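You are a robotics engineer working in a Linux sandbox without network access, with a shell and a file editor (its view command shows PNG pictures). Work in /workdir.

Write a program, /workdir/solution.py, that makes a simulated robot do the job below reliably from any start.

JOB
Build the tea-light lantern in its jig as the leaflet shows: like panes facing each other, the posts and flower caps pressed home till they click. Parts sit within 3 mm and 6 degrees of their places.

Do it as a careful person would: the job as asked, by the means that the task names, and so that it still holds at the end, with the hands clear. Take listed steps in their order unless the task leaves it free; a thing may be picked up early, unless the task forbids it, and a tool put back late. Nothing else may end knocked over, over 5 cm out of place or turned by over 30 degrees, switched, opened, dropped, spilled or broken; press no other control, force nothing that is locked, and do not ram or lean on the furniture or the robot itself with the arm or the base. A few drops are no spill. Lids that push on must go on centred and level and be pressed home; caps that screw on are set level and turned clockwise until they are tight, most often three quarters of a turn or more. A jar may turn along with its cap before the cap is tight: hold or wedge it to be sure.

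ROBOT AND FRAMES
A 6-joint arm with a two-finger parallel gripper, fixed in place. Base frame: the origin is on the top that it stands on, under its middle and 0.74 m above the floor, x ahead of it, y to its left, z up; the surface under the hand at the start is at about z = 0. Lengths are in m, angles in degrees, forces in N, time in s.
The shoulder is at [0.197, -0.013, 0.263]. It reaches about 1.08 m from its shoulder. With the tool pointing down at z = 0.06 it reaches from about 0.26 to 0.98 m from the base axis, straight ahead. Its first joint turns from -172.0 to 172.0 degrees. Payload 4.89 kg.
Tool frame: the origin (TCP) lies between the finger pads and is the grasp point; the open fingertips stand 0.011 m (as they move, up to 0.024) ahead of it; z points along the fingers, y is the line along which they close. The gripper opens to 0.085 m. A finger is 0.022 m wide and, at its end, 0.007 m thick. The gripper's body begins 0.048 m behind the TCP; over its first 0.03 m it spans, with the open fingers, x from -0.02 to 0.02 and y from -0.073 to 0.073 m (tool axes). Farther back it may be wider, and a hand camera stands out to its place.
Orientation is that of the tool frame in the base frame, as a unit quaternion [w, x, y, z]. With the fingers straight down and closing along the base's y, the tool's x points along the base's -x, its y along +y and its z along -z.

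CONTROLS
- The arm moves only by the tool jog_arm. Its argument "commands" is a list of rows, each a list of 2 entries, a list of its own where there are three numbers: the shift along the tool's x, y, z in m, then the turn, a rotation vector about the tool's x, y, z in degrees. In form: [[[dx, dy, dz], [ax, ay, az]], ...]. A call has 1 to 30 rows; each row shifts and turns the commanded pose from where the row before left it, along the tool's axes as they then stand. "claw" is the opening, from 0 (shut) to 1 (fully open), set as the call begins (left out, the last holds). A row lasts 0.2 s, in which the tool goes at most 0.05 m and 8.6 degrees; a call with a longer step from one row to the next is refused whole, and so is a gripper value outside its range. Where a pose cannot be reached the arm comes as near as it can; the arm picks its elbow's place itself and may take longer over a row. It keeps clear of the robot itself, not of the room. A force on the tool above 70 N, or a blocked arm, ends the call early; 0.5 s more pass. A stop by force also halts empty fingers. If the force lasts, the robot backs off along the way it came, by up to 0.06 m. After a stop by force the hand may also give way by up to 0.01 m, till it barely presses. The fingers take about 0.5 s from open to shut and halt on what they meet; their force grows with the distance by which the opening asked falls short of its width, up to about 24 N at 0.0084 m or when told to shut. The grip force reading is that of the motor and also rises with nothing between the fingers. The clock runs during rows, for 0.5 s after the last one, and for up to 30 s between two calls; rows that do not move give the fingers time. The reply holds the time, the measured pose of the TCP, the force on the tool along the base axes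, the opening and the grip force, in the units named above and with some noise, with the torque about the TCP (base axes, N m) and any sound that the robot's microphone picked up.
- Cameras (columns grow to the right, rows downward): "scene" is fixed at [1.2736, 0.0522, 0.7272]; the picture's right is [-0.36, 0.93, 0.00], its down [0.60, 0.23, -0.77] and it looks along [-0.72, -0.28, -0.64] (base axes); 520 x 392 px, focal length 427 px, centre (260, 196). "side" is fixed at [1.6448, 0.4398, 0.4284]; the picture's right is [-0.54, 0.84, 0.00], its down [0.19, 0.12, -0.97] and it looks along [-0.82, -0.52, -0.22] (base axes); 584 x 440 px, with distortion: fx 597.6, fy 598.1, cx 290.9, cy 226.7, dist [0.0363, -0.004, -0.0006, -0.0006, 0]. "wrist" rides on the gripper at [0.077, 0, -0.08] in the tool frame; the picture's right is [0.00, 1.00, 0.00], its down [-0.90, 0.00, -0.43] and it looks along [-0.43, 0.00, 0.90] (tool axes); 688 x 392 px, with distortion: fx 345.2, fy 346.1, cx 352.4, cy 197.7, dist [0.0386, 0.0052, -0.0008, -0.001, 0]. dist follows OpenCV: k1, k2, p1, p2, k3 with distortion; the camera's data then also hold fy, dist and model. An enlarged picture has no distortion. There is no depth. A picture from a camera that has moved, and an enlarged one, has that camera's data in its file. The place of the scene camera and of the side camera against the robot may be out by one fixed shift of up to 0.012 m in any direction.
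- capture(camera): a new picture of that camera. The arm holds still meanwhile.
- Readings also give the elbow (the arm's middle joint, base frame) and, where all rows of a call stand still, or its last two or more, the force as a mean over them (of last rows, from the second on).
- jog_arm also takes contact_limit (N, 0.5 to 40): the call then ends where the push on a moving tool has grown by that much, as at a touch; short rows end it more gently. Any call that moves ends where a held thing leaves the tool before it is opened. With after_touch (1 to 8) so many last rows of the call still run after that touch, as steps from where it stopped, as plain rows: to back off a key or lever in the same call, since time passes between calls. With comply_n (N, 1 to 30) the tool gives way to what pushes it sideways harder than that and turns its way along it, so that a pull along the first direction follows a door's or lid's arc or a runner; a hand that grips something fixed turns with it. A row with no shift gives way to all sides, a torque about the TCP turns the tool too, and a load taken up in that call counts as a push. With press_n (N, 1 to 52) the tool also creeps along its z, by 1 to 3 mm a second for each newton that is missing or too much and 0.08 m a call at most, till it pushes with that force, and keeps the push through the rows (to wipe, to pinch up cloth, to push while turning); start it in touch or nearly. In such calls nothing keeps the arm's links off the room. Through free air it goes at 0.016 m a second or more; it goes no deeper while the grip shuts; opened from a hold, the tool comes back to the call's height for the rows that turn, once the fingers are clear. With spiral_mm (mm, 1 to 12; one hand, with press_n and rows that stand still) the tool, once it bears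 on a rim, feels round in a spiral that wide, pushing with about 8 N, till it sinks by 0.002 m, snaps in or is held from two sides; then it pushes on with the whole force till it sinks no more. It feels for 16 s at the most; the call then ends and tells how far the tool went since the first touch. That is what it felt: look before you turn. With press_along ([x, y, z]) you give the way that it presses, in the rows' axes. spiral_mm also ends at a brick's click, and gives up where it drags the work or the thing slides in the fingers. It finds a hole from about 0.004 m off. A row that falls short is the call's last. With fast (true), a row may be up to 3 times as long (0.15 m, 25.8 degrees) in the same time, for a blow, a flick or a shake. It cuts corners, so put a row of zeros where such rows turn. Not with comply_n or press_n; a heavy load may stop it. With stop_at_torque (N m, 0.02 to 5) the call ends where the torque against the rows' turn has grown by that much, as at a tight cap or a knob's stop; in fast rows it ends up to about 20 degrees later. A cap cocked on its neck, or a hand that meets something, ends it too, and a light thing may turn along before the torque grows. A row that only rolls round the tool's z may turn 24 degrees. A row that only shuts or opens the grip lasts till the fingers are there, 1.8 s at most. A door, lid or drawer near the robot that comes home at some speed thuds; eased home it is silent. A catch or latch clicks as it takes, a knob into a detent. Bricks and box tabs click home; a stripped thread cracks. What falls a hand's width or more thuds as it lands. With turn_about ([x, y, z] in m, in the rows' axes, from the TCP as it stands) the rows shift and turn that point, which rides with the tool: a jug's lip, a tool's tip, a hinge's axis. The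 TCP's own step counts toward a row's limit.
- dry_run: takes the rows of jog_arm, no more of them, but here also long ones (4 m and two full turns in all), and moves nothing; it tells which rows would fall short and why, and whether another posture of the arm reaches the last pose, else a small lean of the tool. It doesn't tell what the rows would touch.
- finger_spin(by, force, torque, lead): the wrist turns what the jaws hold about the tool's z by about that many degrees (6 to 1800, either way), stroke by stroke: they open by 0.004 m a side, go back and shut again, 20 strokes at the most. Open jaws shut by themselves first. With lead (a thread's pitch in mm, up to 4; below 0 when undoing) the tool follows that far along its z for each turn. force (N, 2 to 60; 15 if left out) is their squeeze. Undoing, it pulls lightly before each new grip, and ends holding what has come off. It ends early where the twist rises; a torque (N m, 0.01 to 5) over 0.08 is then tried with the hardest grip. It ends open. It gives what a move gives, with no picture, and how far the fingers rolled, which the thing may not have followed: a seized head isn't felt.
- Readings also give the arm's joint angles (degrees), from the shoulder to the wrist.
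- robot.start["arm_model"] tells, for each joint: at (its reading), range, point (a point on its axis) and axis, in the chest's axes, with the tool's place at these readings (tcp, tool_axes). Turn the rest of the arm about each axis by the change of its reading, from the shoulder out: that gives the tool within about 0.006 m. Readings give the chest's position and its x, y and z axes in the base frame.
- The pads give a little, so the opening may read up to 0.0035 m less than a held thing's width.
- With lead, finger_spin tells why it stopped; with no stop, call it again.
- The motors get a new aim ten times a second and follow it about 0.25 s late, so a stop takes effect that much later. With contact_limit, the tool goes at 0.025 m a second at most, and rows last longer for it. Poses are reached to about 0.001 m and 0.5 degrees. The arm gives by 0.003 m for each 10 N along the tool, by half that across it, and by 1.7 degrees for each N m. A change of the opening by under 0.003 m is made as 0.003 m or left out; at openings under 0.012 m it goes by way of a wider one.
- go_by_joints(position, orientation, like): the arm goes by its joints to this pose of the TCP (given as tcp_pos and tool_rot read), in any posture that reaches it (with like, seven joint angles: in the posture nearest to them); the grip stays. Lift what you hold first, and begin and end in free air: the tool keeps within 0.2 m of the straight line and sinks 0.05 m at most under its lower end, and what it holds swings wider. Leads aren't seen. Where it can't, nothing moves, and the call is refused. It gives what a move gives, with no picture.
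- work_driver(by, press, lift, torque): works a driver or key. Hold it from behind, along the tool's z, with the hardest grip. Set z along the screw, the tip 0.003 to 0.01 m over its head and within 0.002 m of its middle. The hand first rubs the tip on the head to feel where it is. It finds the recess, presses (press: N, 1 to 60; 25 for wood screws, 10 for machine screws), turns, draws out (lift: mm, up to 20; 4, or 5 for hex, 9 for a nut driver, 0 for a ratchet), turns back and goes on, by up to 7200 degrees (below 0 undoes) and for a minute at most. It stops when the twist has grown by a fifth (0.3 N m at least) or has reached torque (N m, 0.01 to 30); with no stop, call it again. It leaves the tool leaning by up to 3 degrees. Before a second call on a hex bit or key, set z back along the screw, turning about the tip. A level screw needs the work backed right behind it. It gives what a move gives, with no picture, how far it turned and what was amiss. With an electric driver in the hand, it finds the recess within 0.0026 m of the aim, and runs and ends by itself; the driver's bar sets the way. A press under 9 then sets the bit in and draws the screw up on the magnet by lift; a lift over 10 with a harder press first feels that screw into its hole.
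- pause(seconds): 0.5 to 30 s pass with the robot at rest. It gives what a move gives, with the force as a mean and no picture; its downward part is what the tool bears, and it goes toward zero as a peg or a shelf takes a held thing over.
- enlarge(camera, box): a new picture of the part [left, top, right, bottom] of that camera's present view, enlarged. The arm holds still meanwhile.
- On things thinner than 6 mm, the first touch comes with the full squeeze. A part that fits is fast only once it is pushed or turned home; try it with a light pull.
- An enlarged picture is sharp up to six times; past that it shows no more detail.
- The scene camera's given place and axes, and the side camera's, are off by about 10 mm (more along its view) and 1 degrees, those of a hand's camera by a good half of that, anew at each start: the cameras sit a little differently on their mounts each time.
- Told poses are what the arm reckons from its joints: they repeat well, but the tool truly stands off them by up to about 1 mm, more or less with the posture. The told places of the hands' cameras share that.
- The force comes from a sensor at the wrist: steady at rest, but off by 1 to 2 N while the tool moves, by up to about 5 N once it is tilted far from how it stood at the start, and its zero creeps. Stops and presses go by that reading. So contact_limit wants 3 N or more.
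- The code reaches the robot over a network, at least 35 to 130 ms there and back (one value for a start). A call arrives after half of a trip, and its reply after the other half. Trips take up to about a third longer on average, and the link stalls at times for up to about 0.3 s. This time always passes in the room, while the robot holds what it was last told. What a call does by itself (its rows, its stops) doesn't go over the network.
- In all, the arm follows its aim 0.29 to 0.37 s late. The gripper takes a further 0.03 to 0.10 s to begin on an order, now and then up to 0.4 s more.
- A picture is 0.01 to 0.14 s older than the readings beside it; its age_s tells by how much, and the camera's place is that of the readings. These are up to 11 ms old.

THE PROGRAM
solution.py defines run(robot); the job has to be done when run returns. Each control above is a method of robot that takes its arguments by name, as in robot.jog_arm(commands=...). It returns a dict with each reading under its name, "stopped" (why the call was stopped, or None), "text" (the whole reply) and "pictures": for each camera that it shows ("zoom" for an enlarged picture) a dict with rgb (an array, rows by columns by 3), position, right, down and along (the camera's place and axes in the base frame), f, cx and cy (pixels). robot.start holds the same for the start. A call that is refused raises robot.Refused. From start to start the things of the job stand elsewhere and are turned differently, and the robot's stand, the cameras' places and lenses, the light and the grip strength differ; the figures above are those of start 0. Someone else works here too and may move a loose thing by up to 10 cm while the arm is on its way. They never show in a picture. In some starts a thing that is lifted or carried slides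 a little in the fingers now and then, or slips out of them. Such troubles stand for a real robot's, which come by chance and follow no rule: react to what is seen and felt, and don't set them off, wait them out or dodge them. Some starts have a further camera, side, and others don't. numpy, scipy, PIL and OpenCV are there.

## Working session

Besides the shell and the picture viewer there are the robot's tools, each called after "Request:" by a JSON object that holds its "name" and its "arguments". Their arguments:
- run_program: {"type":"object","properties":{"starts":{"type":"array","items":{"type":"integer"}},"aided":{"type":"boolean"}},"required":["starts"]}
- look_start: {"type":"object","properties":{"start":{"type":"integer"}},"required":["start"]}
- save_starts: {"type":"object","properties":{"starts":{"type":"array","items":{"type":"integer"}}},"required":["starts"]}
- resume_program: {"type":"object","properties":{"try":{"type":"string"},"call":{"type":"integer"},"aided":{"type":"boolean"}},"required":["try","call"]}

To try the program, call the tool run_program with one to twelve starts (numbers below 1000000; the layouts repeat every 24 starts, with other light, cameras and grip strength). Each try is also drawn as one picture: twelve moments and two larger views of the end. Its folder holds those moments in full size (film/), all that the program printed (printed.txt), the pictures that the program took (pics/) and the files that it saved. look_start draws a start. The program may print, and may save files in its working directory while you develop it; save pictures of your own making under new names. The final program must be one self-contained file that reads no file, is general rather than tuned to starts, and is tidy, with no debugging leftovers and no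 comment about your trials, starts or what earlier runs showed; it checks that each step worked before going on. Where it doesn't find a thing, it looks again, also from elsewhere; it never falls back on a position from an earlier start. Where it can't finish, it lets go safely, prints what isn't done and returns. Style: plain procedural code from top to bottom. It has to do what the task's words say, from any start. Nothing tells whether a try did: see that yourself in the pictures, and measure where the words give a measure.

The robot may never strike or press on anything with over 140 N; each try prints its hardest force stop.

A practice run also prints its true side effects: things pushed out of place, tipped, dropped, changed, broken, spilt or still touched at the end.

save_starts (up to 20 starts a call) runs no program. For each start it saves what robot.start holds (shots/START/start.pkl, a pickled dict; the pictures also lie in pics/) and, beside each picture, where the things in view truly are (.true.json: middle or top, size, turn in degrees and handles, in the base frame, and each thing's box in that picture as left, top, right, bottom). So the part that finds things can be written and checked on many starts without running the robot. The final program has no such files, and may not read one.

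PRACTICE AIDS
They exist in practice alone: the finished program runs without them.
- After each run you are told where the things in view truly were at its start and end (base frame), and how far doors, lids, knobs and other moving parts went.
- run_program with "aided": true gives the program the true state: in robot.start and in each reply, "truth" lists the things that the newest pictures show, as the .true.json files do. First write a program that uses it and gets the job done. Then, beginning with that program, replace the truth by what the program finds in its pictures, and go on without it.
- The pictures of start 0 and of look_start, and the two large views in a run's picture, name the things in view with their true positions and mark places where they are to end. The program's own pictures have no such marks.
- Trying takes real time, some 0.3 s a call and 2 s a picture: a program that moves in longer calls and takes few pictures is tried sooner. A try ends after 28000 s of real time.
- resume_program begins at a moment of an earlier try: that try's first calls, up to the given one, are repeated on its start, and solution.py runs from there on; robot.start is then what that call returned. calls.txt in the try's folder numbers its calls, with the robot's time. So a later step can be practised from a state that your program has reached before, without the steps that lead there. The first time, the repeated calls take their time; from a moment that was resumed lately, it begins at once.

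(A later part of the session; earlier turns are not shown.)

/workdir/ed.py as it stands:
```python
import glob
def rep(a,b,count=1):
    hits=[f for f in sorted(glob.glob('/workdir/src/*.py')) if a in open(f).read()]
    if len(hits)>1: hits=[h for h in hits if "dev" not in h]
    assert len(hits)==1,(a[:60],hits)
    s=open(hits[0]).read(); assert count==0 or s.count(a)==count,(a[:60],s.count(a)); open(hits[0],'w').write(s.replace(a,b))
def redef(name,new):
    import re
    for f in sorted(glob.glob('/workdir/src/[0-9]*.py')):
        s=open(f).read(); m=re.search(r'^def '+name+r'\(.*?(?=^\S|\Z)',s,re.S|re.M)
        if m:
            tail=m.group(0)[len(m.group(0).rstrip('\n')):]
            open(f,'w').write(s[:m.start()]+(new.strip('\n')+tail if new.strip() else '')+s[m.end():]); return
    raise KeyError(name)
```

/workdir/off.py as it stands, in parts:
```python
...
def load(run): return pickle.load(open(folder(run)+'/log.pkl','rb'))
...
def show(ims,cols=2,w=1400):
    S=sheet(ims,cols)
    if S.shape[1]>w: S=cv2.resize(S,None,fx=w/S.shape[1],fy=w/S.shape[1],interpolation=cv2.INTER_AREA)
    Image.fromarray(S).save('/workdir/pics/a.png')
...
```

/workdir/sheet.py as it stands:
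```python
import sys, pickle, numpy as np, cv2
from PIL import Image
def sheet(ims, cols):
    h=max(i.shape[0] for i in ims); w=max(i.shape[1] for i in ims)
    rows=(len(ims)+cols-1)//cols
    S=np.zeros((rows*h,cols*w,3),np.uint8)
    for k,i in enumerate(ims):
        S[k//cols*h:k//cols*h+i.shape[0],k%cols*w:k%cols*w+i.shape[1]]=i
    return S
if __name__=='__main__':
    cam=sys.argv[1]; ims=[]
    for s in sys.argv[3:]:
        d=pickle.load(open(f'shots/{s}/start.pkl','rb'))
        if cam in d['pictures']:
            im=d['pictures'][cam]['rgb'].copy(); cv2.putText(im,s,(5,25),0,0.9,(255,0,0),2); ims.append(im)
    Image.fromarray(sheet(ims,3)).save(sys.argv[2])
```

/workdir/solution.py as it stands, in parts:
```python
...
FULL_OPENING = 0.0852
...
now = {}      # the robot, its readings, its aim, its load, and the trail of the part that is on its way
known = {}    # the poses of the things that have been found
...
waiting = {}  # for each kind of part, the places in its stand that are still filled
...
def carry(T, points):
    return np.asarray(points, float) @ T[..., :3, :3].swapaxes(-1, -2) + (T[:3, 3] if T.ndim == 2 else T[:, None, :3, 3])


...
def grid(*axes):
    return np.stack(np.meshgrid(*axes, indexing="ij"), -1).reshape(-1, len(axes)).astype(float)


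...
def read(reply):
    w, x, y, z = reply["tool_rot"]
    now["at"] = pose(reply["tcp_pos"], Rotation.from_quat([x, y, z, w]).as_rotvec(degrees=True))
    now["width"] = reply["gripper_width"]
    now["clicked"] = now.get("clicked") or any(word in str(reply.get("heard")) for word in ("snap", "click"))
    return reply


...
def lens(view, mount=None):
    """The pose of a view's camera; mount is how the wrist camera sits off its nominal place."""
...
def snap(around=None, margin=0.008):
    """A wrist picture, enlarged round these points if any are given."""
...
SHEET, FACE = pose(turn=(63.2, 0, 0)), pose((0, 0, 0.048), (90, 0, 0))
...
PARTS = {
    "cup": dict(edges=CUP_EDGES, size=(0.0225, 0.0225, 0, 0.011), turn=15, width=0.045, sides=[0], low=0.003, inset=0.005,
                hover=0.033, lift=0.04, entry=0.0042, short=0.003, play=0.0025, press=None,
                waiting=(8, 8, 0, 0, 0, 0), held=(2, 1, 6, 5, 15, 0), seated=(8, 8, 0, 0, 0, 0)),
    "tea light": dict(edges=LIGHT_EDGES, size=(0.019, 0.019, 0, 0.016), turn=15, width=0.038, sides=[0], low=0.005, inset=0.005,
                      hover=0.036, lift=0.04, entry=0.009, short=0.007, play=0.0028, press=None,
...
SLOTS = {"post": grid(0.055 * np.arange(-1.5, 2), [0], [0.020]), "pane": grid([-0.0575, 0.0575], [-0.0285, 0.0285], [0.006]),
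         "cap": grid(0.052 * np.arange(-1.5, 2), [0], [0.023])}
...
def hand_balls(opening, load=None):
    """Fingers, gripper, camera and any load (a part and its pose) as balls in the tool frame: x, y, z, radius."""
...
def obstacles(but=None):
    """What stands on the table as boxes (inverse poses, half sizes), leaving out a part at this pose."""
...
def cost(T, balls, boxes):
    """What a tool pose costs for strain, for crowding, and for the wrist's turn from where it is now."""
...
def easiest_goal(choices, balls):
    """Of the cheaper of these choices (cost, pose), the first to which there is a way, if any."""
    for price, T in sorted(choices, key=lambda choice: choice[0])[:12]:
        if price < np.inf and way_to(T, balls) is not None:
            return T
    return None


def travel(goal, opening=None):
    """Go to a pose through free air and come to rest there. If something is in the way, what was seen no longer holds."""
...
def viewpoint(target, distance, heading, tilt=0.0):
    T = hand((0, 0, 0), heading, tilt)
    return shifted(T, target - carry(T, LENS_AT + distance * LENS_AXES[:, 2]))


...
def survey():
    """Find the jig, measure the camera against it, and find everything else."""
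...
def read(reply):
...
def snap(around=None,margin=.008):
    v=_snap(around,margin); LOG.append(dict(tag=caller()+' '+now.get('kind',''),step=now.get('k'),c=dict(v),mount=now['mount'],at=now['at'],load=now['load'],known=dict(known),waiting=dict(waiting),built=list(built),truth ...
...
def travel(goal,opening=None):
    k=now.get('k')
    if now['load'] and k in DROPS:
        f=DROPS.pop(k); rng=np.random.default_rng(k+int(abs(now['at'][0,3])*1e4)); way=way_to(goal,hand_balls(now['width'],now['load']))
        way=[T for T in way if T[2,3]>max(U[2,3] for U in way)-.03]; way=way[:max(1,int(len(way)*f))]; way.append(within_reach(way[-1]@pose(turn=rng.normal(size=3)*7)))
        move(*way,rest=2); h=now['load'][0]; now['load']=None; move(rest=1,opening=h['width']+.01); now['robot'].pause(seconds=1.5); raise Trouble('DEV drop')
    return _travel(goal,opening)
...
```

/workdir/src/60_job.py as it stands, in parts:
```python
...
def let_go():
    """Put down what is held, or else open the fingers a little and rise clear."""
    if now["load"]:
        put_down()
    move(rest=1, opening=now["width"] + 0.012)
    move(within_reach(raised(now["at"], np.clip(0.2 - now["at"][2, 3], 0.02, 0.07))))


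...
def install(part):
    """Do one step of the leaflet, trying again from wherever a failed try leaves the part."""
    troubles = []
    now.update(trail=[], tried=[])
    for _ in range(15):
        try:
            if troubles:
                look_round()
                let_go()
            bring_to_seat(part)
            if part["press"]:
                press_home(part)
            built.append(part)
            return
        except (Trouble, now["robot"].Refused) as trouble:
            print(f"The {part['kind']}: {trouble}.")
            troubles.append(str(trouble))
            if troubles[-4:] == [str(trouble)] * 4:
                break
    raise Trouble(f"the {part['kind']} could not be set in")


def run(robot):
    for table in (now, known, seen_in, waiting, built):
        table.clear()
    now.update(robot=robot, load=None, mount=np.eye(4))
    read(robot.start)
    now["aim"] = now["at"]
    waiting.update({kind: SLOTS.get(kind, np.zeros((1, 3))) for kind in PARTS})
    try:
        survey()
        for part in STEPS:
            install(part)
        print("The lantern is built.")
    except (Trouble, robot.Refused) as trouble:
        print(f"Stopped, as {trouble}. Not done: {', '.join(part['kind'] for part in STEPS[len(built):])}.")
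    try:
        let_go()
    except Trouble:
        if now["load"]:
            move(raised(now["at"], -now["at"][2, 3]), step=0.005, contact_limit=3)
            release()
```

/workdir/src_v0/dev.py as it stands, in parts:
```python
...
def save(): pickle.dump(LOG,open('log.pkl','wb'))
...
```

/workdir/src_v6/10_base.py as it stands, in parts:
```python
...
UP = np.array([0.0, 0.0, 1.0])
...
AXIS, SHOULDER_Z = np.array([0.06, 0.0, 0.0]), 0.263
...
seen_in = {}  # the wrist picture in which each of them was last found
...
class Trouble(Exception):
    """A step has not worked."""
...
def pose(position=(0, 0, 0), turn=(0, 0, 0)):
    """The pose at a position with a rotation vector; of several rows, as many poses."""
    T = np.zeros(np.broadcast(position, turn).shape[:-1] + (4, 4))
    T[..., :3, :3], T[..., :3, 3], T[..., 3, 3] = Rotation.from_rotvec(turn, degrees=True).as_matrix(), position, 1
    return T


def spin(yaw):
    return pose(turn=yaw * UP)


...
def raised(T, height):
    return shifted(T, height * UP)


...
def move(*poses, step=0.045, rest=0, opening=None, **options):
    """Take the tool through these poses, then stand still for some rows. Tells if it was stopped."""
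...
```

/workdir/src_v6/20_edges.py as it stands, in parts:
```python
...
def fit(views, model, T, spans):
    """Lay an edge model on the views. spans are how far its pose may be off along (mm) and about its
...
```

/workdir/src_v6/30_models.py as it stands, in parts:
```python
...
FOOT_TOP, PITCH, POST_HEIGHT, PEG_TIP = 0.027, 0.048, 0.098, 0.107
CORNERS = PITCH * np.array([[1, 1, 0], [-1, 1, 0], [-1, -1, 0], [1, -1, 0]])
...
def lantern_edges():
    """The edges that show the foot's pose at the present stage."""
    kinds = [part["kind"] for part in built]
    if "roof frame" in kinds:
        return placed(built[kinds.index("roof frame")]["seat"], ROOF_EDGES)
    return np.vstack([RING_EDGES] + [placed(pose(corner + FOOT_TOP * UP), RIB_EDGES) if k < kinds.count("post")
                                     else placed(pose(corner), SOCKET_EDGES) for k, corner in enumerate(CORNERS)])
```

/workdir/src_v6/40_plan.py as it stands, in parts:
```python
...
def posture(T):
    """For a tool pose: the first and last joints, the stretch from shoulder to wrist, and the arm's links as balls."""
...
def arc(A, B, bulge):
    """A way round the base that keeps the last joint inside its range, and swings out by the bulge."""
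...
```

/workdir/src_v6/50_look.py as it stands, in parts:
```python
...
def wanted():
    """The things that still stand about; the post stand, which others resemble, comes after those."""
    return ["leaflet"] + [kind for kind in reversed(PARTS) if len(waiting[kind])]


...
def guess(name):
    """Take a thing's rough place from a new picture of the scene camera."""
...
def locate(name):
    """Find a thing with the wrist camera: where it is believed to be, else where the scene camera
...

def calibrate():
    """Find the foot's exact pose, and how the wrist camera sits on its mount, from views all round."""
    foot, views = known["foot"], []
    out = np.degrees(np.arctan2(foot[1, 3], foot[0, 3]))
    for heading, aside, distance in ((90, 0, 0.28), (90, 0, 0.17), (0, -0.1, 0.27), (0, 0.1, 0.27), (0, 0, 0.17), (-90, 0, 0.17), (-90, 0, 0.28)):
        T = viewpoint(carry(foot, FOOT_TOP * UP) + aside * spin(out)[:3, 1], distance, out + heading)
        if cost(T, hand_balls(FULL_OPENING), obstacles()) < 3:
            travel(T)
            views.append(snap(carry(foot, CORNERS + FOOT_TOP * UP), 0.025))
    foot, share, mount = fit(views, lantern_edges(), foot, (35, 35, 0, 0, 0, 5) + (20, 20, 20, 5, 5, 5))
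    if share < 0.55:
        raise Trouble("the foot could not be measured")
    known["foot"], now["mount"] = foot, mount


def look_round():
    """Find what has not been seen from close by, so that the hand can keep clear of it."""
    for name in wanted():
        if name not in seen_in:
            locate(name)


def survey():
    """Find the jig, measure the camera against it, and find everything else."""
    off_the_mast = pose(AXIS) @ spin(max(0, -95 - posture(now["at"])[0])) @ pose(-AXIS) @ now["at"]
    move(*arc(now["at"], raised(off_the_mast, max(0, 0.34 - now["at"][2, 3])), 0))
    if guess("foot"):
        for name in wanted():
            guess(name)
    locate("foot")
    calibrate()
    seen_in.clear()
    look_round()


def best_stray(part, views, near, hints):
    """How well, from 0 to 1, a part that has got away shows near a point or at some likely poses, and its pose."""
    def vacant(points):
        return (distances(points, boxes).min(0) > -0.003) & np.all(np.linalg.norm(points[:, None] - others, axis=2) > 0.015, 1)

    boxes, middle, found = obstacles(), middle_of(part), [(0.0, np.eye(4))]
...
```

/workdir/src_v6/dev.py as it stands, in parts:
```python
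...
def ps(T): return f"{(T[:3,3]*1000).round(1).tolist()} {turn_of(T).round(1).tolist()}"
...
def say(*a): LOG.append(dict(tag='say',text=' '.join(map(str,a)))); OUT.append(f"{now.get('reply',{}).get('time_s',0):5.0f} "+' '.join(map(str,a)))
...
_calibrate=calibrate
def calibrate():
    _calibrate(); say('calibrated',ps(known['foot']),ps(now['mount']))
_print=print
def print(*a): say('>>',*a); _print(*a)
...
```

Request:
{"name": "run_program", "arguments": {"starts": [92,93], "aided": true}}

```text
start 92: the program ran to its end; ended at 580 s after 328 calls; force stops 0; side effects: none; picture: runs/044_start92/film.png
truly, at the start (base frame, m): brass cup middle [0.43, 0.313, 0.006], turned 99.0 degrees; pink tea light middle [0.689, 0.122, 0.008], turned 3.0 degrees; orange pane middle [0.482, 0.076, 0.054], turned -133.0 degrees; blue pane middle [0.404, -0.009, 0.054], turned -133.0 degrees; orange pane middle [0.446, -0.047, 0.054], turned -133.0 degrees; blue pane middle [0.524, 0.037, 0.054], turned -133.0 degrees; roof frame middle [0.835, 0.284, 0.011], turned -133.0 degrees; corner post middle [0.406, 0.176, 0.068], turned -157.0 degrees; corner post middle [0.355, 0.155, 0.068], turned -157.0 degrees; corner post middle [0.305, 0.134, 0.068], turned -157.0 degrees; corner post middle [0.254, 0.112, 0.068], turned -157.0 degrees; flower cap middle [0.725, 0.529, 0.026], turned -170.0 degrees; flower cap middle [0.733, 0.478, 0.026], turned -120.0 degrees; flower cap middle [0.742, 0.427, 0.026], turned -70.0 degrees; flower cap middle [0.751, 0.375, 0.026], turned -20.0 degrees; post stand middle [0.33, 0.144, 0.01], turned -157.0 degrees
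truly, at the end (base frame, m): brass cup middle [0.591, 0.187, 0.033], turned 83.0 degrees; pink tea light middle [0.591, 0.188, 0.037], turned 3.0 degrees; orange pane middle [0.557, 0.221, 0.075], turned -135.0 degrees; blue pane middle [0.405, -0.009, 0.054], turned -133.0 degrees; orange pane middle [0.625, 0.154, 0.075], turned -135.0 degrees; blue pane middle [0.557, 0.154, 0.075], turned -45.0 degrees; roof frame middle [0.835, 0.284, 0.011], turned -133.0 degrees; corner post middle [0.591, 0.255, 0.075], turned -135.0 degrees; corner post middle [0.523, 0.188, 0.075], turned -135.0 degrees; corner post middle [0.591, 0.12, 0.075], turned -135.0 degrees; corner post middle [0.659, 0.187, 0.075], turned -135.0 degrees; flower cap middle [0.725, 0.529, 0.026], turned -170.0 degrees; flower cap middle [0.733, 0.478, 0.026], turned -120.0 degrees; flower cap middle [0.742, 0.427, 0.026], turned -70.0 degrees; flower cap middle [0.751, 0.375, 0.026], turned -20.0 degrees; lantern foot middle [0.591, 0.187, 0.02], turned -135.0 degrees
The post: DEV drop.
The post: it has to be put down and taken anew.
The pane: DEV drop.
The pane: the fingers did not close on it.
The lantern is built.

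start 93: the program ran to its end; ended at 667 s after 392 calls; force stops 0; side effects: none; picture: runs/044_start93/film.png
truly, at the start (base frame, m): brass cup middle [0.665, -0.4, 0.006], turned -118.0 degrees; pink tea light middle [0.792, -0.019, 0.008], turned -12.0 degrees; orange pane middle [0.378, -0.364, 0.054], turned -174.0 degrees; blue pane middle [0.263, -0.377, 0.054], turned -174.0 degrees; orange pane middle [0.27, -0.434, 0.054], turned -174.0 degrees; blue pane middle [0.384, -0.421, 0.054], turned -174.0 degrees; roof frame middle [0.736, -0.262, 0.011], turned -167.0 degrees; corner post middle [0.419, -0.105, 0.068], turned -175.0 degrees; corner post middle [0.365, -0.11, 0.068], turned -175.0 degrees; corner post middle [0.31, -0.114, 0.068], turned -175.0 degrees; corner post middle [0.255, -0.119, 0.068], turned -175.0 degrees; flower cap middle [0.924, -0.181, 0.026], turned -143.0 degrees; flower cap middle [0.955, -0.223, 0.026], turned -93.0 degrees; flower cap middle [0.986, -0.265, 0.026], turned -43.0 degrees; flower cap middle [1.018, -0.306, 0.026], turned 7.0 degrees; pane stand middle [0.324, -0.399, 0.013], turned -174.0 degrees
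truly, at the end (base frame, m): brass cup middle [0.55, -0.285, 0.033], turned -118.0 degrees; pink tea light middle [0.55, -0.286, 0.037], turned -87.0 degrees; orange pane middle [0.55, -0.237, 0.075], turned 180.0 degrees; blue pane middle [0.264, -0.377, 0.054], turned -174.0 degrees; orange pane middle [0.55, -0.333, 0.075], turned 0.0 degrees; blue pane middle [0.502, -0.285, 0.075], turned -90.0 degrees; roof frame middle [0.736, -0.262, 0.011], turned -167.0 degrees; corner post middle [0.598, -0.238, 0.075], turned 180.0 degrees; corner post middle [0.502, -0.237, 0.075], turned 180.0 degrees; corner post middle [0.502, -0.333, 0.075], turned 180.0 degrees; corner post middle [0.598, -0.334, 0.075], turned 180.0 degrees; flower cap middle [0.924, -0.181, 0.026], turned -143.0 degrees; flower cap middle [0.955, -0.223, 0.026], turned -93.0 degrees; flower cap middle [0.986, -0.265, 0.026], turned -43.0 degrees; flower cap middle [1.018, -0.306, 0.026], turned 7.0 degrees; lantern foot middle [0.55, -0.285, 0.02], turned 180.0 degrees
The post: DEV drop.
The pane: DEV drop.
The pane: the fingers did not close on it.
The pane: the fingers did not close on it.
The pane: the fingers did not close on it.
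The lantern is built.
```

```bash
cd /workdir && python3 rep.py 044 92 93 | grep '^pane' | cut -c1-190; cat x_flat.py | head -60
```

```text
pane  429 ! thud [0.5473,0.0356,0.258]
pane  429 DROP from [447.0,-48.0,6.0]
pane  429 [([0.557,0.222,0.075],1),([0.405,-0.009,0.054],2),([0.548,-0.068,0.002],90),([0.524,0.037,0.054],4),([0.464,0.014,0.013],0)]
pane  429 [([0.557,0.222,0.075],1),([0.405,-0.009,0.054],2),([0.548,-0.068,0.002],90),([0.524,0.037,0.054],4),([0.464,0.014,0.013],0)]
pane  429 >> The pane: DEV drop.
pane  437 #71 is_seated [-0.0,-6.8,0.0] [0.0,0.0,-0.3] 0.32 
pane  448 NOTE #74 stray 3 views [547.0,36.0] 0.87 [548.0,-67.0,1.0] t 90 | true-est [0.9,0.8,-0.1] t90
pane  462 NOTE #77 stray 3 views [548.0,-67.0] 0.92 [548.0,-67.0,1.0] t 90 | true-est [-1.0,0.8,0.0] t90
pane  462 NOTE grip [595. -59.] tilt 0.0 low 0.0 roll 147 stretch 0.374 room [-0. 16. 23.]
pane  479 >> The pane: the fingers did not close on it.
pane  485 #78 is_seated [0.0,-6.4,0.0] [0.0,0.0,-0.5] 0.14 
pane  498 NOTE #81 stray 3 views [595.0,-59.0] 0.90 [550.0,-78.0,1.0] t 90 | true-est [-0.7,0.6,0.1] t90
pane  510 NOTE #84 stray 3 views [550.0,-78.0] 0.88 [550.0,-78.0,1.0] t 90 | true-est [0.5,0.6,-0.0] t90
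pane  510 NOTE grip [597. -71.] tilt -35.0 low 0.0 roll 136 stretch 0.239 room [ 1. 2. 19.]
pane  542 set_in touch True [-0.6,1.1,29.6] 136.6 [2.3,2.5,1.9]
pane  578 >> The lantern is built.
pane  356 ! thud [0.4261,-0.4017,0.2598]
pane  356 DROP from [269.0,-435.0,6.0]
pane  356 [([0.55,-0.237,0.075],0),([0.263,-0.377,0.054],2),([0.352,-0.42,0.068],90),([0.384,-0.425,0.054],4),([0.324,-0.399,0.013],0)]
pane  356 [([0.55,-0.237,0.075],0),([0.263,-0.377,0.054],2),([0.352,-0.42,0.068],90),([0.384,-0.425,0.054],4),([0.324,-0.399,0.013],0)]
pane  356 >> The pane: DEV drop.
pane  364 #67 is_seated [0.0,6.9,0.0] [0.0,0.0,-0.1] 0.29 
pane  375 NOTE #70 stray 3 views [426.0,-402.0] 0.72 [351.0,-420.0,68.0] t 90 | true-est [0.4,0.2,0.8] t90
pane  388 NOTE #73 stray 3 views [351.0,-420.0] 0.82 [351.0,-420.0,68.0] t 90 | true-est [-0.2,-0.3,-0.9] t90
pane  388 NOTE grip [ 399. -415.] tilt -45.0 low 0.055 roll 75 stretch 0.393 room [ 5. 33. 46.]
pane  404 >> The pane: the fingers did not close on it.
pane  413 #74 is_seated [-0.0,6.7,0.0] [0.0,0.0,0.4] 0.29 
pane  424 NOTE #77 stray 3 views [399.0,-415.0] 0.44 [351.0,-422.0,69.0] t 90 | true-est [1.2,-0.0,0.7] t90
pane  438 NOTE #80 stray 3 views [351.0,-422.0] 0.61 [351.0,-422.0,69.0] t 90 | true-est [1.1,0.4,-0.5] t90
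pane  438 NOTE grip [ 399. -413.] tilt -45.0 low 0.055 roll 70 stretch 0.396 room [ 5. 34. 47.]
pane  448 >> The pane: the fingers did not close on it.
pane  454 #81 is_seated [0.0,6.4,0.0] [0.0,0.0,0.4] 0.14 
pane  465 NOTE #84 stray 3 views [399.0,-413.0] 0.58 [351.0,-423.0,70.0] t 90 | true-est [0.5,0.6,-0.7] t90
pane  478 NOTE #87 stray 3 views [351.0,-423.0] 0.75 [351.0,-423.0,68.0] t 90 | true-est [0.9,0.1,0.9] t90
pane  478 NOTE grip [ 397. -411.] tilt -45.0 low 0.055 roll 65 stretch 0.404 room [ 5. 36. 49.]
pane  490 >> The pane: the fingers did not close on it.
pane  499 #88 is_seated [0.0,6.8,0.0] [0.0,0.0,0.5] 0.25 
pane  511 NOTE #91 stray 3 views [397.0,-411.0] 0.61 [350.0,-422.0,69.0] t 90 | true-est [0.2,-0.3,0.8] t90
pane  525 NOTE #94 stray 3 views [350.0,-422.0] 0.36 [351.0,-421.0,69.0] t 90 | true-est [-0.2,0.1,0.3] t90
pane  538 NOTE #97 stray 3 views [349.0,-286.0] 0.52 [350.0,-421.0,70.0] t 90 | true-est [1.1,0.4,-0.6] t90
pane  554 NOTE #100 stray 3 views [350.0,-421.0] 0.30 [351.0,-421.0,69.0] t 90 | true-est [0.2,0.1,-0.3] t90
pane  568 NOTE #103 stray 3 views [549.0,-486.0] 0.20 [350.0,-420.0,68.0] t 90 | true-est [-1.3,0.9,-0.8] t90
pane  583 NOTE #106 stray 3 views [549.0,-286.0] 0.30 [350.0,-422.0,69.0] t 90 | true-est [-0.1,-0.8,0.9] t90
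pane  598 NOTE #109 stray 3 views [350.0,-422.0] 0.60 [350.0,-421.0,69.0] t 90 | true-est [-0.2,0.0,0.5] t90
pane  598 NOTE grip [ 396. -405.] tilt -45.0 low 0.055 roll 58 stretch 0.39 room [ 7. 32. 47.]
pane  624 #110 measure_load [0.1,0.0,1.4] [0.0,-0.8,0.1] 0.44 | true-est [-0.0,0.8,-1.4] t0
pane  630 set_in touch True [-0.2,0.6,30.3] 138.6 [0.4,0.2,0.5]
pane  664 >> The lantern is built.

def run2(robot):
    for table in (now, known, seen_in, waiting, built): table.clear()
    now.update(robot=robot, load=None, mount=np.eye(4)); read(robot.start); now["aim"] = now["at"]
    waiting.update({kind: SLOTS.get(kind, np.zeros((1, 3))) for kind in PARTS})
    survey(); part=STEPS[6]; now.update(kind='pane',k=6,seat=part['seat'],trail=[],tried=[])
    fetch(part); h,held=now['load']; now['load']=dict(h,over=25),held; put_down()
    for i in range(7):
        try:
            place=find_stray(part); now.update(source=place,trail=[place[:3,3]],tried=[])
            H=[h for h in stray_holds(part) if h['width']>.08 ]
            hold,place=choose_hold(H,[place]); now['tilt']=hold['tilt']; approach(hold,place); now['why']=True
            take(hold,place); say('>> HELD',now['width']); now['why']=False
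            move(raised(now['at'],-.035),step=.01); move(raised(now['at'],-.008),step=.004,contact_limit=3); release()
        except Trouble as t:
            say('>>',t,now['width']); now['why']=False; let_go()
_run=run2
_m2=move
def move(*p,**k):
    r=_m2(*p,**k)
    if now.get('why') and ('contact_limit' in k or 'opening' in k): say('>>   z',round(now['at'][2,3]*1000,1),'w',now['width'],'f',now['reply']['ft_force'],now['reply']['moment'])
    return r
```

```bash
cd /workdir && grep -n -i "claw" runs/044_start93/calls.txt | sed -n '1,3p' | cut -c1-300; awk '$0 ~ /(39[0-9]|40[0-9])\.[0-9]+ s/' runs/044_start93/calls.txt | cut -c1-260 | head -20; sed -n 195,215p runs/044_start93/calls.txt | cut -c1-260; python3 off.py 2 44s93:73 44s93:80
```

```text
242 391.0 s dry_run
243 397.7 s jog_arm
244 398.9 s jog_arm
245 399.8 s jog_arm
246 402.4 s jog_arm
247 403.7 s jog_arm
248 404.8 s jog_arm
249 406.0 s jog_arm
250 406.1 s dry_run
195 315.1 s jog_arm
196 315.1 s enlarge
197 316.1 s jog_arm
198 318.9 s jog_arm
199 320.0 s jog_arm
200 321.4 s jog_arm
201 322.7 s jog_arm
202 325.8 s jog_arm
203 325.9 s capture
204 326.0 s enlarge
205 327.5 s jog_arm
206 333.3 s jog_arm
207 334.5 s jog_arm
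208 335.6 s jog_arm
209 337.4 s jog_arm
210 337.4 s enlarge
211 340.9 s jog_arm
212 341.0 s capture
213 343.9 s jog_arm
214 343.9 s enlarge
215 344.9 s jog_arm
```

View /workdir/pics/a.png

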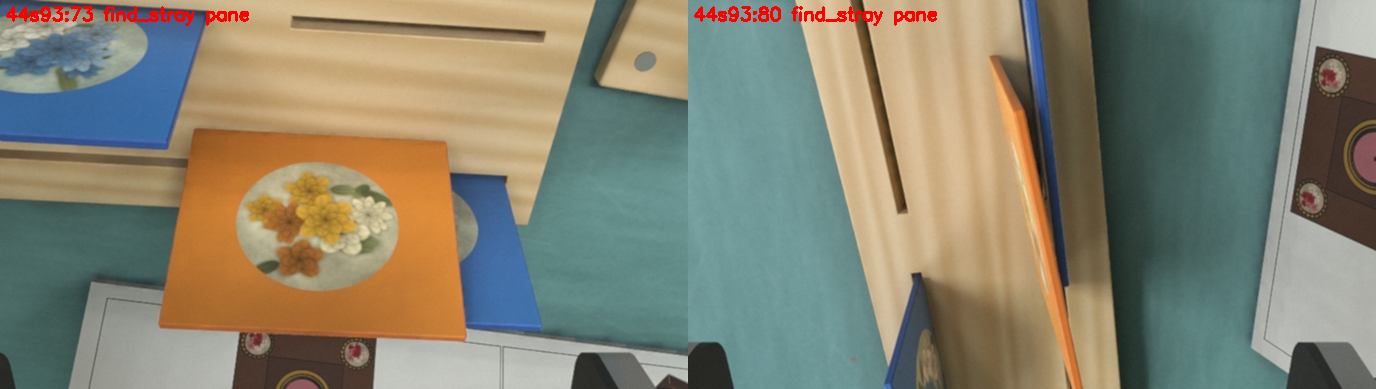

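```bash
cd /workdir && ls pics | head -80 | tr '\n' ' '; ls runs/001* runs/002* runs/003* -d; ls runs/001_start0/pics | head -30
```

```text
F2.npy F5.npy F8.npy a.png b.png c2.png c5.png c8.png s1.png s2.png runs/002_start3ls: cannot access 'runs/001*': No such file or directory
ls: cannot access 'runs/003*': No such file or directory
ls: cannot access 'runs/001_start0/pics': No such file or directory
```

```bash
cd /workdir && cat src/[0-9]*.py > solution.py && cat >> solution.py <<'E'

def run(robot):
    from PIL import Image
    now.update(robot=robot, load=None, mount=np.eye(4)); read(robot.start); now["aim"] = now["at"]
    waiting.update({kind: SLOTS.get(kind, np.zeros((1, 3))) for kind in PARTS})
    survey()
    T=known['leaflet']@SHEET; c=carry(T,(0,.15,0)); h=np.degrees(np.arctan2(T[1,1],T[0,1]))
    balls,boxes=hand_balls(FULL_OPENING),obstacles()
    ch=[(cost(V,balls,boxes)+abs(t-60)/10,V) for t in (30,45,60) for hh in range(0,360,15) for V in [viewpoint(c,.4,hh,-t)] if lens({'tool':V})[:3,2]@T[:3,2]<-.85]
    travel(easiest_goal(ch,balls))
    snap(); ims=[]
    for x in (-.105,.105):
        for y in (.225,.075):
            ims.append(snap(carry(T,grid([x-.105,x+.105],[y-.075,y+.075],[0])),.002)['rgb'])
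    for i,im in enumerate(ims): Image.fromarray(im).save(f'leaf{i}.png')
E
```

```text
(no output)
```

Request:
{"name": "run_program", "arguments": {"starts": [0], "aided": true}}

```text
start 0: the program ran to its end; ended at 48 s after 32 calls; force stops 0; side effects: none; picture: runs/045_start0/film.png
truly, at the start (base frame, m): brass cup middle [0.489, -0.433, 0.006], turned 7.0 degrees; pink tea light middle [0.929, -0.476, 0.008], turned -53.0 degrees; orange pane middle [0.347, -0.329, 0.054], turned -162.0 degrees; blue pane middle [0.238, -0.364, 0.054], turned -162.0 degrees; orange pane middle [0.255, -0.418, 0.054], turned -162.0 degrees; blue pane middle [0.364, -0.384, 0.054], turned -162.0 degrees; roof frame middle [0.777, -0.284, 0.011], turned -53.0 degrees; corner post middle [0.496, -0.146, 0.068], turned 163.0 degrees; corner post middle [0.443, -0.13, 0.068], turned 163.0 degrees; corner post middle [0.39, -0.114, 0.068], turned 163.0 degrees; corner post middle [0.338, -0.098, 0.068], turned 163.0 degrees; flower cap middle [0.935, -0.227, 0.026], turned 180.0 degrees; flower cap middle [0.935, -0.279, 0.026], turned -130.0 degrees; flower cap middle [0.935, -0.331, 0.026], turned -80.0 degrees; flower cap middle [0.935, -0.383, 0.026], turned -30.0 degrees; pane stand middle [0.301, -0.374, 0.013], turned -162.0 degrees
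truly, at the end (base frame, m): brass cup middle [0.489, -0.433, 0.006], turned 7.0 degrees; pink tea light middle [0.929, -0.476, 0.008], turned -53.0 degrees; orange pane middle [0.347, -0.329, 0.054], turned -162.0 degrees; blue pane middle [0.238, -0.364, 0.054], turned -162.0 degrees; orange pane middle [0.255, -0.418, 0.054], turned -162.0 degrees; blue pane middle [0.364, -0.384, 0.054], turned -162.0 degrees; roof frame middle [0.777, -0.284, 0.011], turned -53.0 degrees; corner post middle [0.496, -0.146, 0.068], turned 163.0 degrees; corner post middle [0.443, -0.13, 0.068], turned 163.0 degrees; corner post middle [0.39, -0.114, 0.068], turned 163.0 degrees; corner post middle [0.338, -0.098, 0.068], turned 163.0 degrees; flower cap middle [0.935, -0.227, 0.026], turned 180.0 degrees; flower cap middle [0.935, -0.279, 0.026], turned -130.0 degrees; flower cap middle [0.935, -0.331, 0.026], turned -80.0 degrees; flower cap middle [0.935, -0.383, 0.026], turned -30.0 degrees; leaflet middle [0.519, -0.601, 0.133], turned 176.0 degrees
```

```bash
cd /workdir && python3 - <<'E'
from off import *
d='runs/045_start0/'
ims=[np.array(Image.open(d+f'leaf{i}.png').convert('RGB')) for i in (0,2,1,3)]
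show(ims,2)
E
```

```text
(no output)
```

View /workdir/pics/a.png

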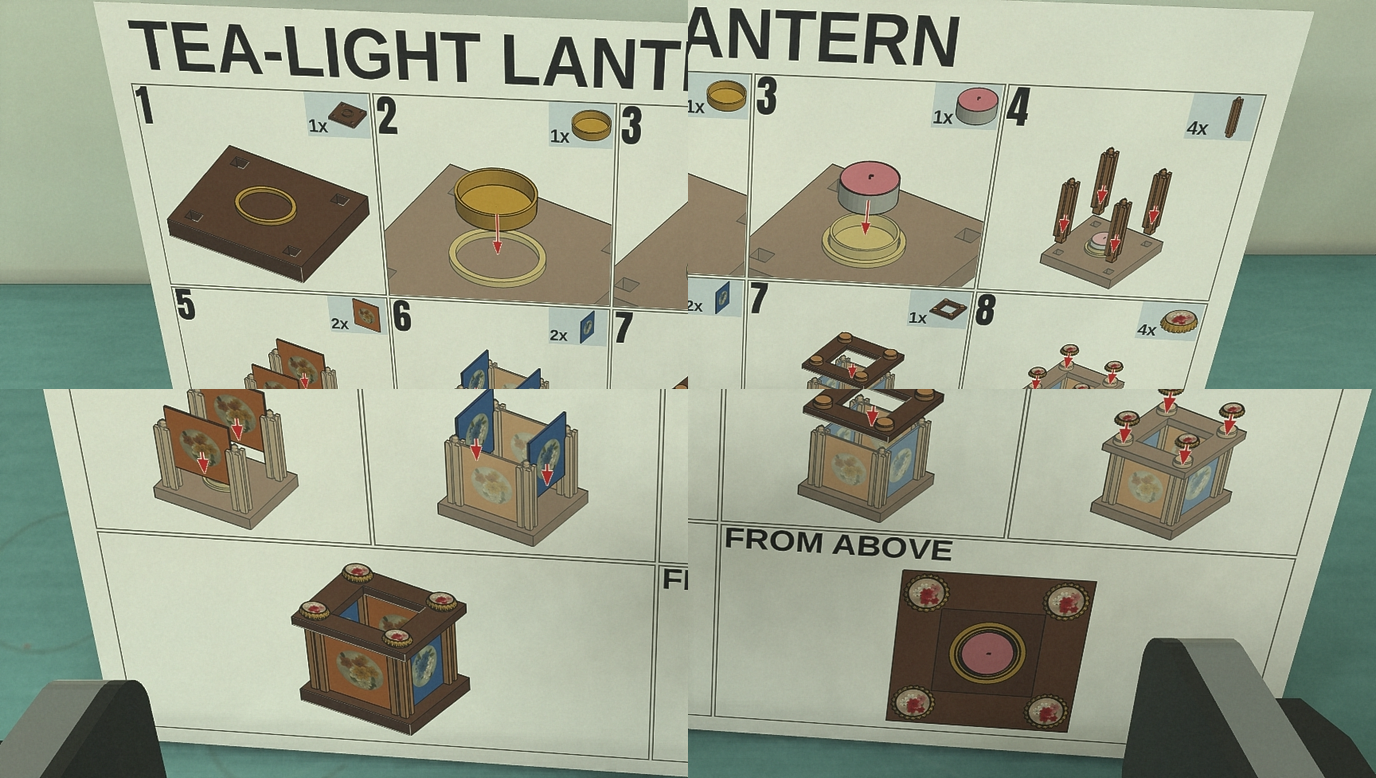

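View /workdir/runs/043_start96/film.png

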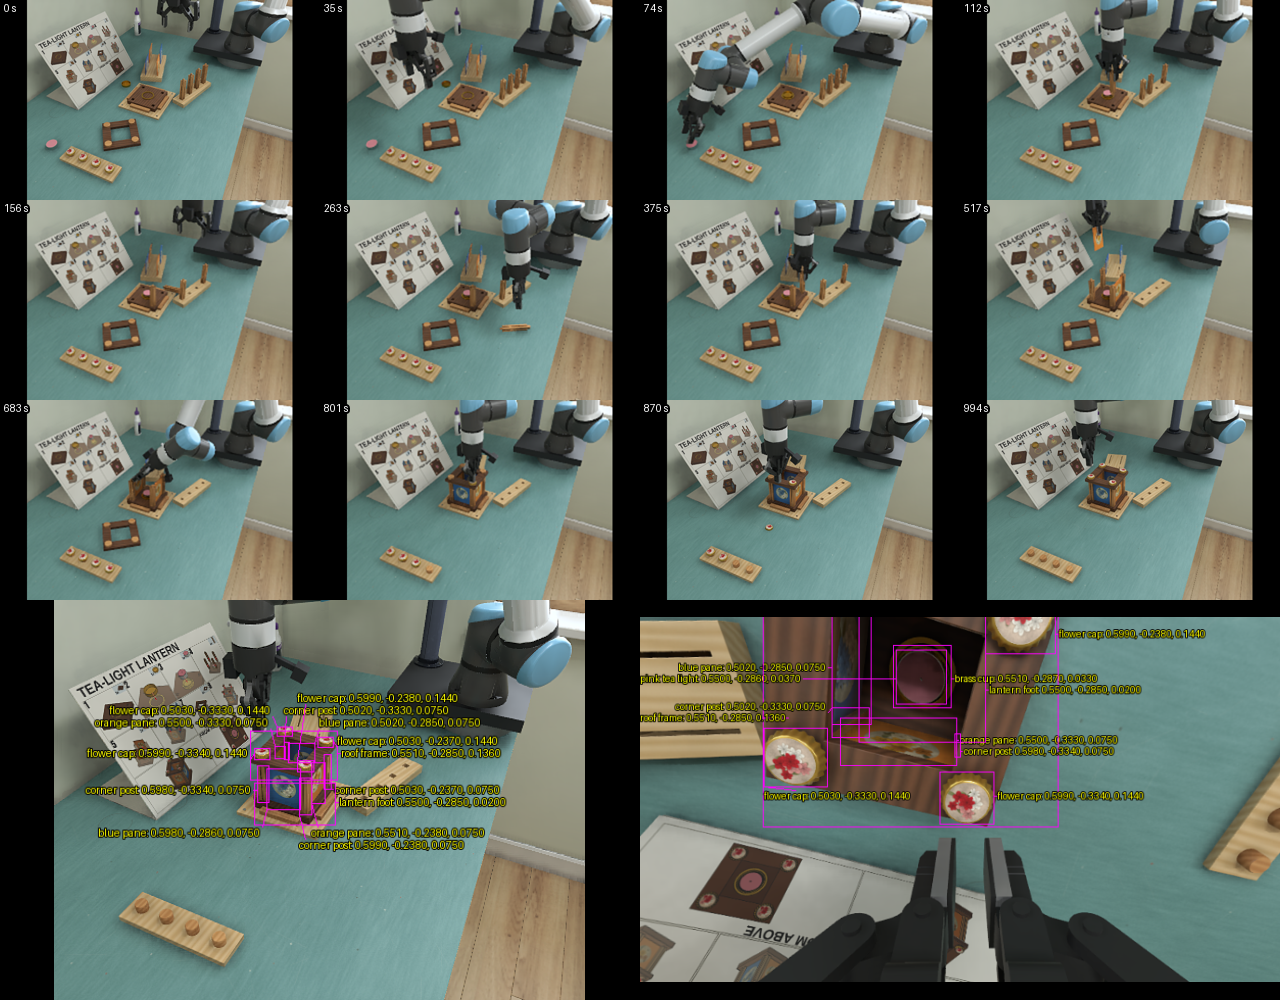

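```bash
cd /workdir && ls start0/pics shots/0 shots/0/pics 2>/dev/null; python3 - <<'E'
import json,glob
for f in glob.glob('/workdir/shots/0/pics/*scene*.true.json'):
    d=json.load(open(f)); print(type(d), list(d)[:5] if isinstance(d,dict) else '')
    L=d if isinstance(d,list) else d.get('things',d)
    seen=set()
    for t in L:
        if t['name'] not in seen: seen.add(t['name']); print(t)
E
```

```text
shots/0:
pics
start.pkl

shots/0/pics:
000_scene.json
000_scene.png
000_scene.true.json
000_side.json
000_side.png
000_side.true.json
000_wrist.json
000_wrist.png
000_wrist.true.json

start0/pics:
000_scene.json
000_scene.png
000_side.json
000_side.png
000_wrist.json
000_wrist.png
<class 'dict'> ['time_s', 'things']
{'name': 'brass cup', 'centre': [0.489, -0.433, 0.006], 'size': [0.045, 0.045, 0.011], 'yaw': 7.0, 'tilt': 0, 'foot_top_z': [0.0, 0.011], 'box': [191, 185, 208, 198]}
{'name': 'pink tea light', 'centre': [0.929, -0.476, 0.008], 'size': [0.038, 0.038, 0.016], 'yaw': -53.0, 'tilt': 0, 'foot_top_z': [0.0, 0.016], 'box': [64, 305, 87, 326]}
{'name': 'orange pane', 'centre': [0.347, -0.329, 0.054], 'size': [0.085, 0.003, 0.096], 'yaw': -162.0, 'tilt': 2, 'foot_top_z': [0.006, 0.102], 'box': [252, 134, 257, 174]}
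{'name': 'blue pane', 'centre': [0.238, -0.364, 0.054], 'size': [0.085, 0.003, 0.096], 'yaw': -162.0, 'tilt': 2, 'foot_top_z': [0.006, 0.102], 'box': [255, 114, 259, 151]}
{'name': 'roof frame', 'centre': [0.777, -0.284, 0.011], 'size': [0.132, 0.132, 0.021], 'yaw': -53.0, 'tilt': 0, 'foot_top_z': [0.0, 0.021], 'box': [163, 257, 237, 323]}
{'name': 'corner post', 'centre': [0.496, -0.146, 0.068], 'size': [0.018, 0.018, 0.119], 'yaw': 163.0, 'tilt': 0, 'foot_top_z': [0.008, 0.127], 'box': [297, 180, 310, 218]}
{'name': 'flower cap', 'centre': [0.935, -0.227, 0.026], 'size': [0.032, 0.032, 0.006], 'yaw': 180.0, 'tilt': 0, 'foot_top_z': [0.023, 0.029], 'box': [176, 348, 195, 366]}
{'name': 'pane stand', 'centre': [0.301, -0.374, 0.013], 'size': [0.23, 0.104, 0.026], 'yaw': -162.0, 'tilt': 0, 'foot_top_z': [0.0, 0.026], 'box': [224, 133, 266, 185]}
```

```bash
cd /workdir && python3 - <<'E'
from ed import *
redef('calibrate','''
def calibrate():
    """Find the foot's exact pose, and how the wrist camera sits on its mount, from views all round. Tells if it could."""
    foot, views = known["foot"], []
    out = np.degrees(np.arctan2(foot[1, 3], foot[0, 3]))
    for heading, aside, distance in ((90, 0, 0.28), (90, 0, 0.17), (0, -0.1, 0.27), (0, 0.1, 0.27), (0, 0, 0.17),
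                                     (-90, 0, 0.17), (-90, 0, 0.28)):
        T = viewpoint(carry(foot, FOOT_TOP * UP) + aside * spin(out)[:3, 1], distance, out + heading)
        if cost(T, hand_balls(FULL_OPENING), obstacles()) < 3:
            travel(T)
            views.append(snap(carry(foot, CORNERS + FOOT_TOP * UP), 0.025))
    if not views:
        return False
    foot, share, mount = fit(views, lantern_edges(), foot, (35, 35, 0, 0, 0, 5) + (20, 20, 20, 5, 5, 5))
    if share >= 0.55:
        known["foot"], now["mount"] = foot, mount
    return share >= 0.55
''')
redef('survey','''
def survey():
    """Take the things' rough places, then find the jig and measure the camera against it."""
    off_the_mast = pose(AXIS) @ spin(max(0, -95 - posture(now["at"])[0])) @ pose(-AXIS) @ now["at"]
    move(*arc(now["at"], raised(off_the_mast, max(0, 0.34 - now["at"][2, 3])), 0))
    for _ in range(3):
        try:
            if guess("foot"):
                for name in wanted():
                    guess(name)
            locate("foot")
            if calibrate():
                seen_in.clear()
                return
        except (Trouble, now["robot"].Refused) as trouble:
            print(f"The survey: {trouble}.")
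    raise Trouble("the foot could not be measured")
''')
rep('''            if troubles:
                look_round()
                let_go()
''','''            look_round()
            if troubles:
                let_go()
''')
rep('''    except Trouble:
        if now["load"]:
            move(raised(now["at"], -now["at"][2, 3])''','''    except (Trouble, robot.Refused):
        if now["load"]:
            move(raised(now["at"], -now["at"][2, 3])''')
rep('''    _calibrate(); say('calibrated',ps(known['foot']),ps(now['mount']))''','''    r=_calibrate(); say('calibrated',r,ps(known['foot']),ps(now['mount'])); return r''')
E
cat src/[0-9]*.py > /tmp/all.py; awk 'length>120' /tmp/all.py | wc -l; wc /tmp/all.py; for f in src/[0-9]*.py; do awk -v f=$f 'length>120{print f":"NR": "$0}' $f; done; python3 -m pyflakes /tmp/all.py 2>&1 | head; python3 -m black --version
```

```text
43
 1340  9123 69437 /tmp/all.py
src/10_base.py:65:     return np.asarray(points, float) @ T[..., :3, :3].swapaxes(-1, -2) + (T[:3, 3] if T.ndim == 2 else T[:, None, :3, 3])
src/10_base.py:85:     """Fingers down, the camera facing the heading, then the fingertips swung that way by tilt, which lowers the camera."""
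src/20_edges.py:161:     inside, outside = (np.clip(np.rint(pixels + side * max(1, 0.5 * grain * scale) * across), 0, last).astype(int) for side in (-1, 1))
src/20_edges.py:195:         parts = [np.sum((project(view, carry(moved, model[rows, :3]), lens(view, mount)) - pixels) * across, 1) / scale * 1000
src/20_edges.py:201:         found = [find_edges(view, lens(view, mount), placed(guess, model), reach) for view, guess in zip(views, guesses)]
src/20_edges.py:207:     limit = np.concatenate([np.full(len(rows), max(0.25 * min(2, len(views)), 600 / scale)) for rows, _, _, scale, _ in found])
src/25_search.py:27:         view["maps"] = {name: cv2.dilate(np.float32(odds[name] / total), np.ones((5, 5) if name in ("orange", "blue") else (1, 1)))
src/25_search.py:96:              @ pose(turn=dice.uniform(0, 360, (count, 1)) * UP) @ dice.choice(attitudes, count) @ pose(-dice.choice(points, count)))
src/25_search.py:99:         moves = dice.normal(size=(30, 6)) * ([1000 * np.abs(points).max()] * 3 + [40] * 3) * np.linspace(0, spread, 30)[:, None]
src/30_models.py:18: RIB_EDGES = all_round(np.vstack([edge((0.009, 0.0045, POST_HEIGHT), (0.009, 0.0085, POST_HEIGHT), (1, 0, 0), ANY, 3, UP),
src/30_models.py:19:                                  edge((0.004, 0.0045, POST_HEIGHT), (0.004, 0.0085, POST_HEIGHT), (-1, 0, 0), BRIGHT, 4, UP)]))
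src/30_models.py:32:                                  edge((0.009, 0.0021, 0.002), (0.009, 0.0021, 0.008), (0, -1, 0), BRIGHT, 6, (1, 0, 0))]))
src/30_models.py:33: ROOF_EDGES = np.vstack([oblong(0.012 * UP, 0.066, 0.066, ANY, 10, SIDE_HIDDEN), oblong(0 * UP, 0.066, 0.066, ANY, 10, SIDE_SEEN),
src/30_models.py:34:                         oblong(0.012 * UP, 0.036, 0.036, ANY, 10, SIDE_SEEN), oblong(0 * UP, 0.036, 0.036, ANY, 10, SIDE_HIDDEN)]
src/30_models.py:44:     "cup": dict(edges=CUP_EDGES, size=(0.0225, 0.0225, 0, 0.011), turn=15, width=0.045, sides=[0], low=0.003, inset=0.005,
src/30_models.py:47:     "tea light": dict(edges=LIGHT_EDGES, size=(0.019, 0.019, 0, 0.016), turn=15, width=0.038, sides=[0], low=0.005, inset=0.005,
src/30_models.py:50:     "post": dict(edges=POST_EDGES, size=(0.009, 0.009, -0.012, PEG_TIP), turn=90, width=0.018, sides=[0], low=0.061, inset=0.02,
src/30_models.py:56:     "roof frame": dict(edges=ROOF_EDGES, size=(0.066, 0.066, 0, 0.012), turn=90, width=0.03, sides=[-0.051, 0.051], low=0.002,
src/30_models.py:59:     "cap": dict(edges=CAP_EDGES, size=(0.016, 0.016, 0, 0.006), turn=15, width=0.031, sides=[0], low=-0.005, inset=0.005,
src/30_models.py:68: SLOTS = {"post": grid(0.055 * np.arange(-1.5, 2), [0], [0.020]), "pane": grid([-0.0575, 0.0575], [-0.0285, 0.0285], [0.006]),
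src/30_models.py:79:     sides, whole_sides = (all_round(edge((0.0425, 0.0015, z), (0.0425, 0.0015, 0.094), (0, 1, 0), colour, count, (1, 0, 0)), 180)
src/30_models.py:132:             (colours, copies(points, waiting[name])), ("wood " + overhang, outline(half_x - 0.004, half_y - 0.004, top)),
src/30_models.py:146:                 for attitudes, colours, z, edges in ((upright, "pink", 0.016, LIGHT_EDGES), (overturned, "white robot", 0, LIGHT_BOTTOM_EDGES))]
src/30_models.py:148:         return [(upright, look_of(kind)[0][1:4] + [("not dark", outline(0.027, 0.027, 0.008)), ("not dark", outline(0.073, 0.073, 0.006))],
src/30_models.py:154:                                  ("not brass gleam orange", ring(0.018, 0.001))], circle(0 * UP, 0.0153, YELLOW, 40), (3, 3, 3, 20, 20, 0), [0])]
src/30_models.py:161:         return [(attitudes, look, np.vstack([POST_EDGES, TENON_EDGES]), (3, 3, 6, 4, 4, 30), turns) for attitudes, look, turns
src/30_models.py:175:     return np.vstack([oblong(top * UP, half_x, half_y, WARM, 12, SIDE_HIDDEN), oblong(0 * UP, half_x, half_y, WARM, 12, SIDE_SEEN)])
src/40_plan.py:49:         table = max((known["foot"] @ spin(yaw) for yaw in range(0, 360, 90)), key=lambda T: (inverse(T) @ known["leaflet"])[1, 3])
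src/40_plan.py:55:             boxes += [(T @ SHEET @ pose((0, 0.15, 0)), (0.225, 0.16, -0.02, 0.008)), (T @ pose((0, 0.14, 0)), (0.22, 0.06, 0, 0.14))]
src/40_plan.py:80:     if not (0.17 < stretch < 0.808 and ahead > 0.16 and across > -0.8 and abs(roll) < 172 and abs(swing) < 125 and T[2, 2] < -0.4):
src/40_plan.py:97:     if total < np.inf and min(room(within_reach(raised(T, height)), balls, boxes).min() for height in (0.05, 0.15)) < 0.002:
src/40_plan.py:155:         A, B = (within_reach(raised(T, max(0, height - (carry(T, balls[:, :3])[:, 2] - balls[:, 3]).min()))) for T in ends)
src/40_plan.py:177:     """Go to a pose through free air and come to rest there. If something is in the way, what was seen no longer holds."""
src/50_look.py:82:     """Find the foot's exact pose, and how the wrist camera sits on its mount, from views all round. Tells if it could."""
src/50_look.py:127:         return (distances(points, boxes).min(0) > -0.003) & np.all(np.linalg.norm(points[:, None] - others, axis=2) > 0.015, 1)
src/50_look.py:134:         likely = [T @ pose(middle) for T in hints if (T[2, 2] > 0.7) == (attitudes[0, 2, 2] > 0.7) or len(attitudes) > 1]
src/50_look.py:160:     for spot in sorted(known["foot"][:3, 3] + grid(*[np.arange(-0.6, 0.7, 0.2)] * 2, [0]), key=lambda spot: np.linalg.norm(spot - lost)):
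src/50_look.py:161:         if np.linalg.norm(spot - spots, axis=1).min() > 0.12 and distances([spot + 0.21 * UP], obstacles()).min() > 0.05:
src/60_job.py:19:         result += [dict(part, tilt=tilt, rest=rest, grip=inverse(rest) @ T, bother=bother + abs(tilt - tilts[0]) / 8 + k / 2)
src/60_job.py:37:         others = holds(part, (0, -25), lying(0.009, (0.05, 0.03, 0.07, 0.01, 0.09), (0, 180)), 10, 0, then=best[0], **low)
src/60_job.py:44:         others = holds(part, (0, -25), [T @ spin(90) for T in lying(0.0015, (0.048, 0.075, 0.02), (0, 180))], 14, 0, then=best[0], **flat)
src/60_job.py:77:                         repeats = sum(gap(grasp, old) < 0.012 and angle_between(grasp, old) < 25 for old in now["tried"])
src/60_job.py:78:                         choices.append((bother + 4 * repeats + cost_from_above(grasp, balls, boxes) + strain(raised(grasp, hold["lift"])), hold, T))
python3.13: No module named pyflakes
python3.13: No module named black
```

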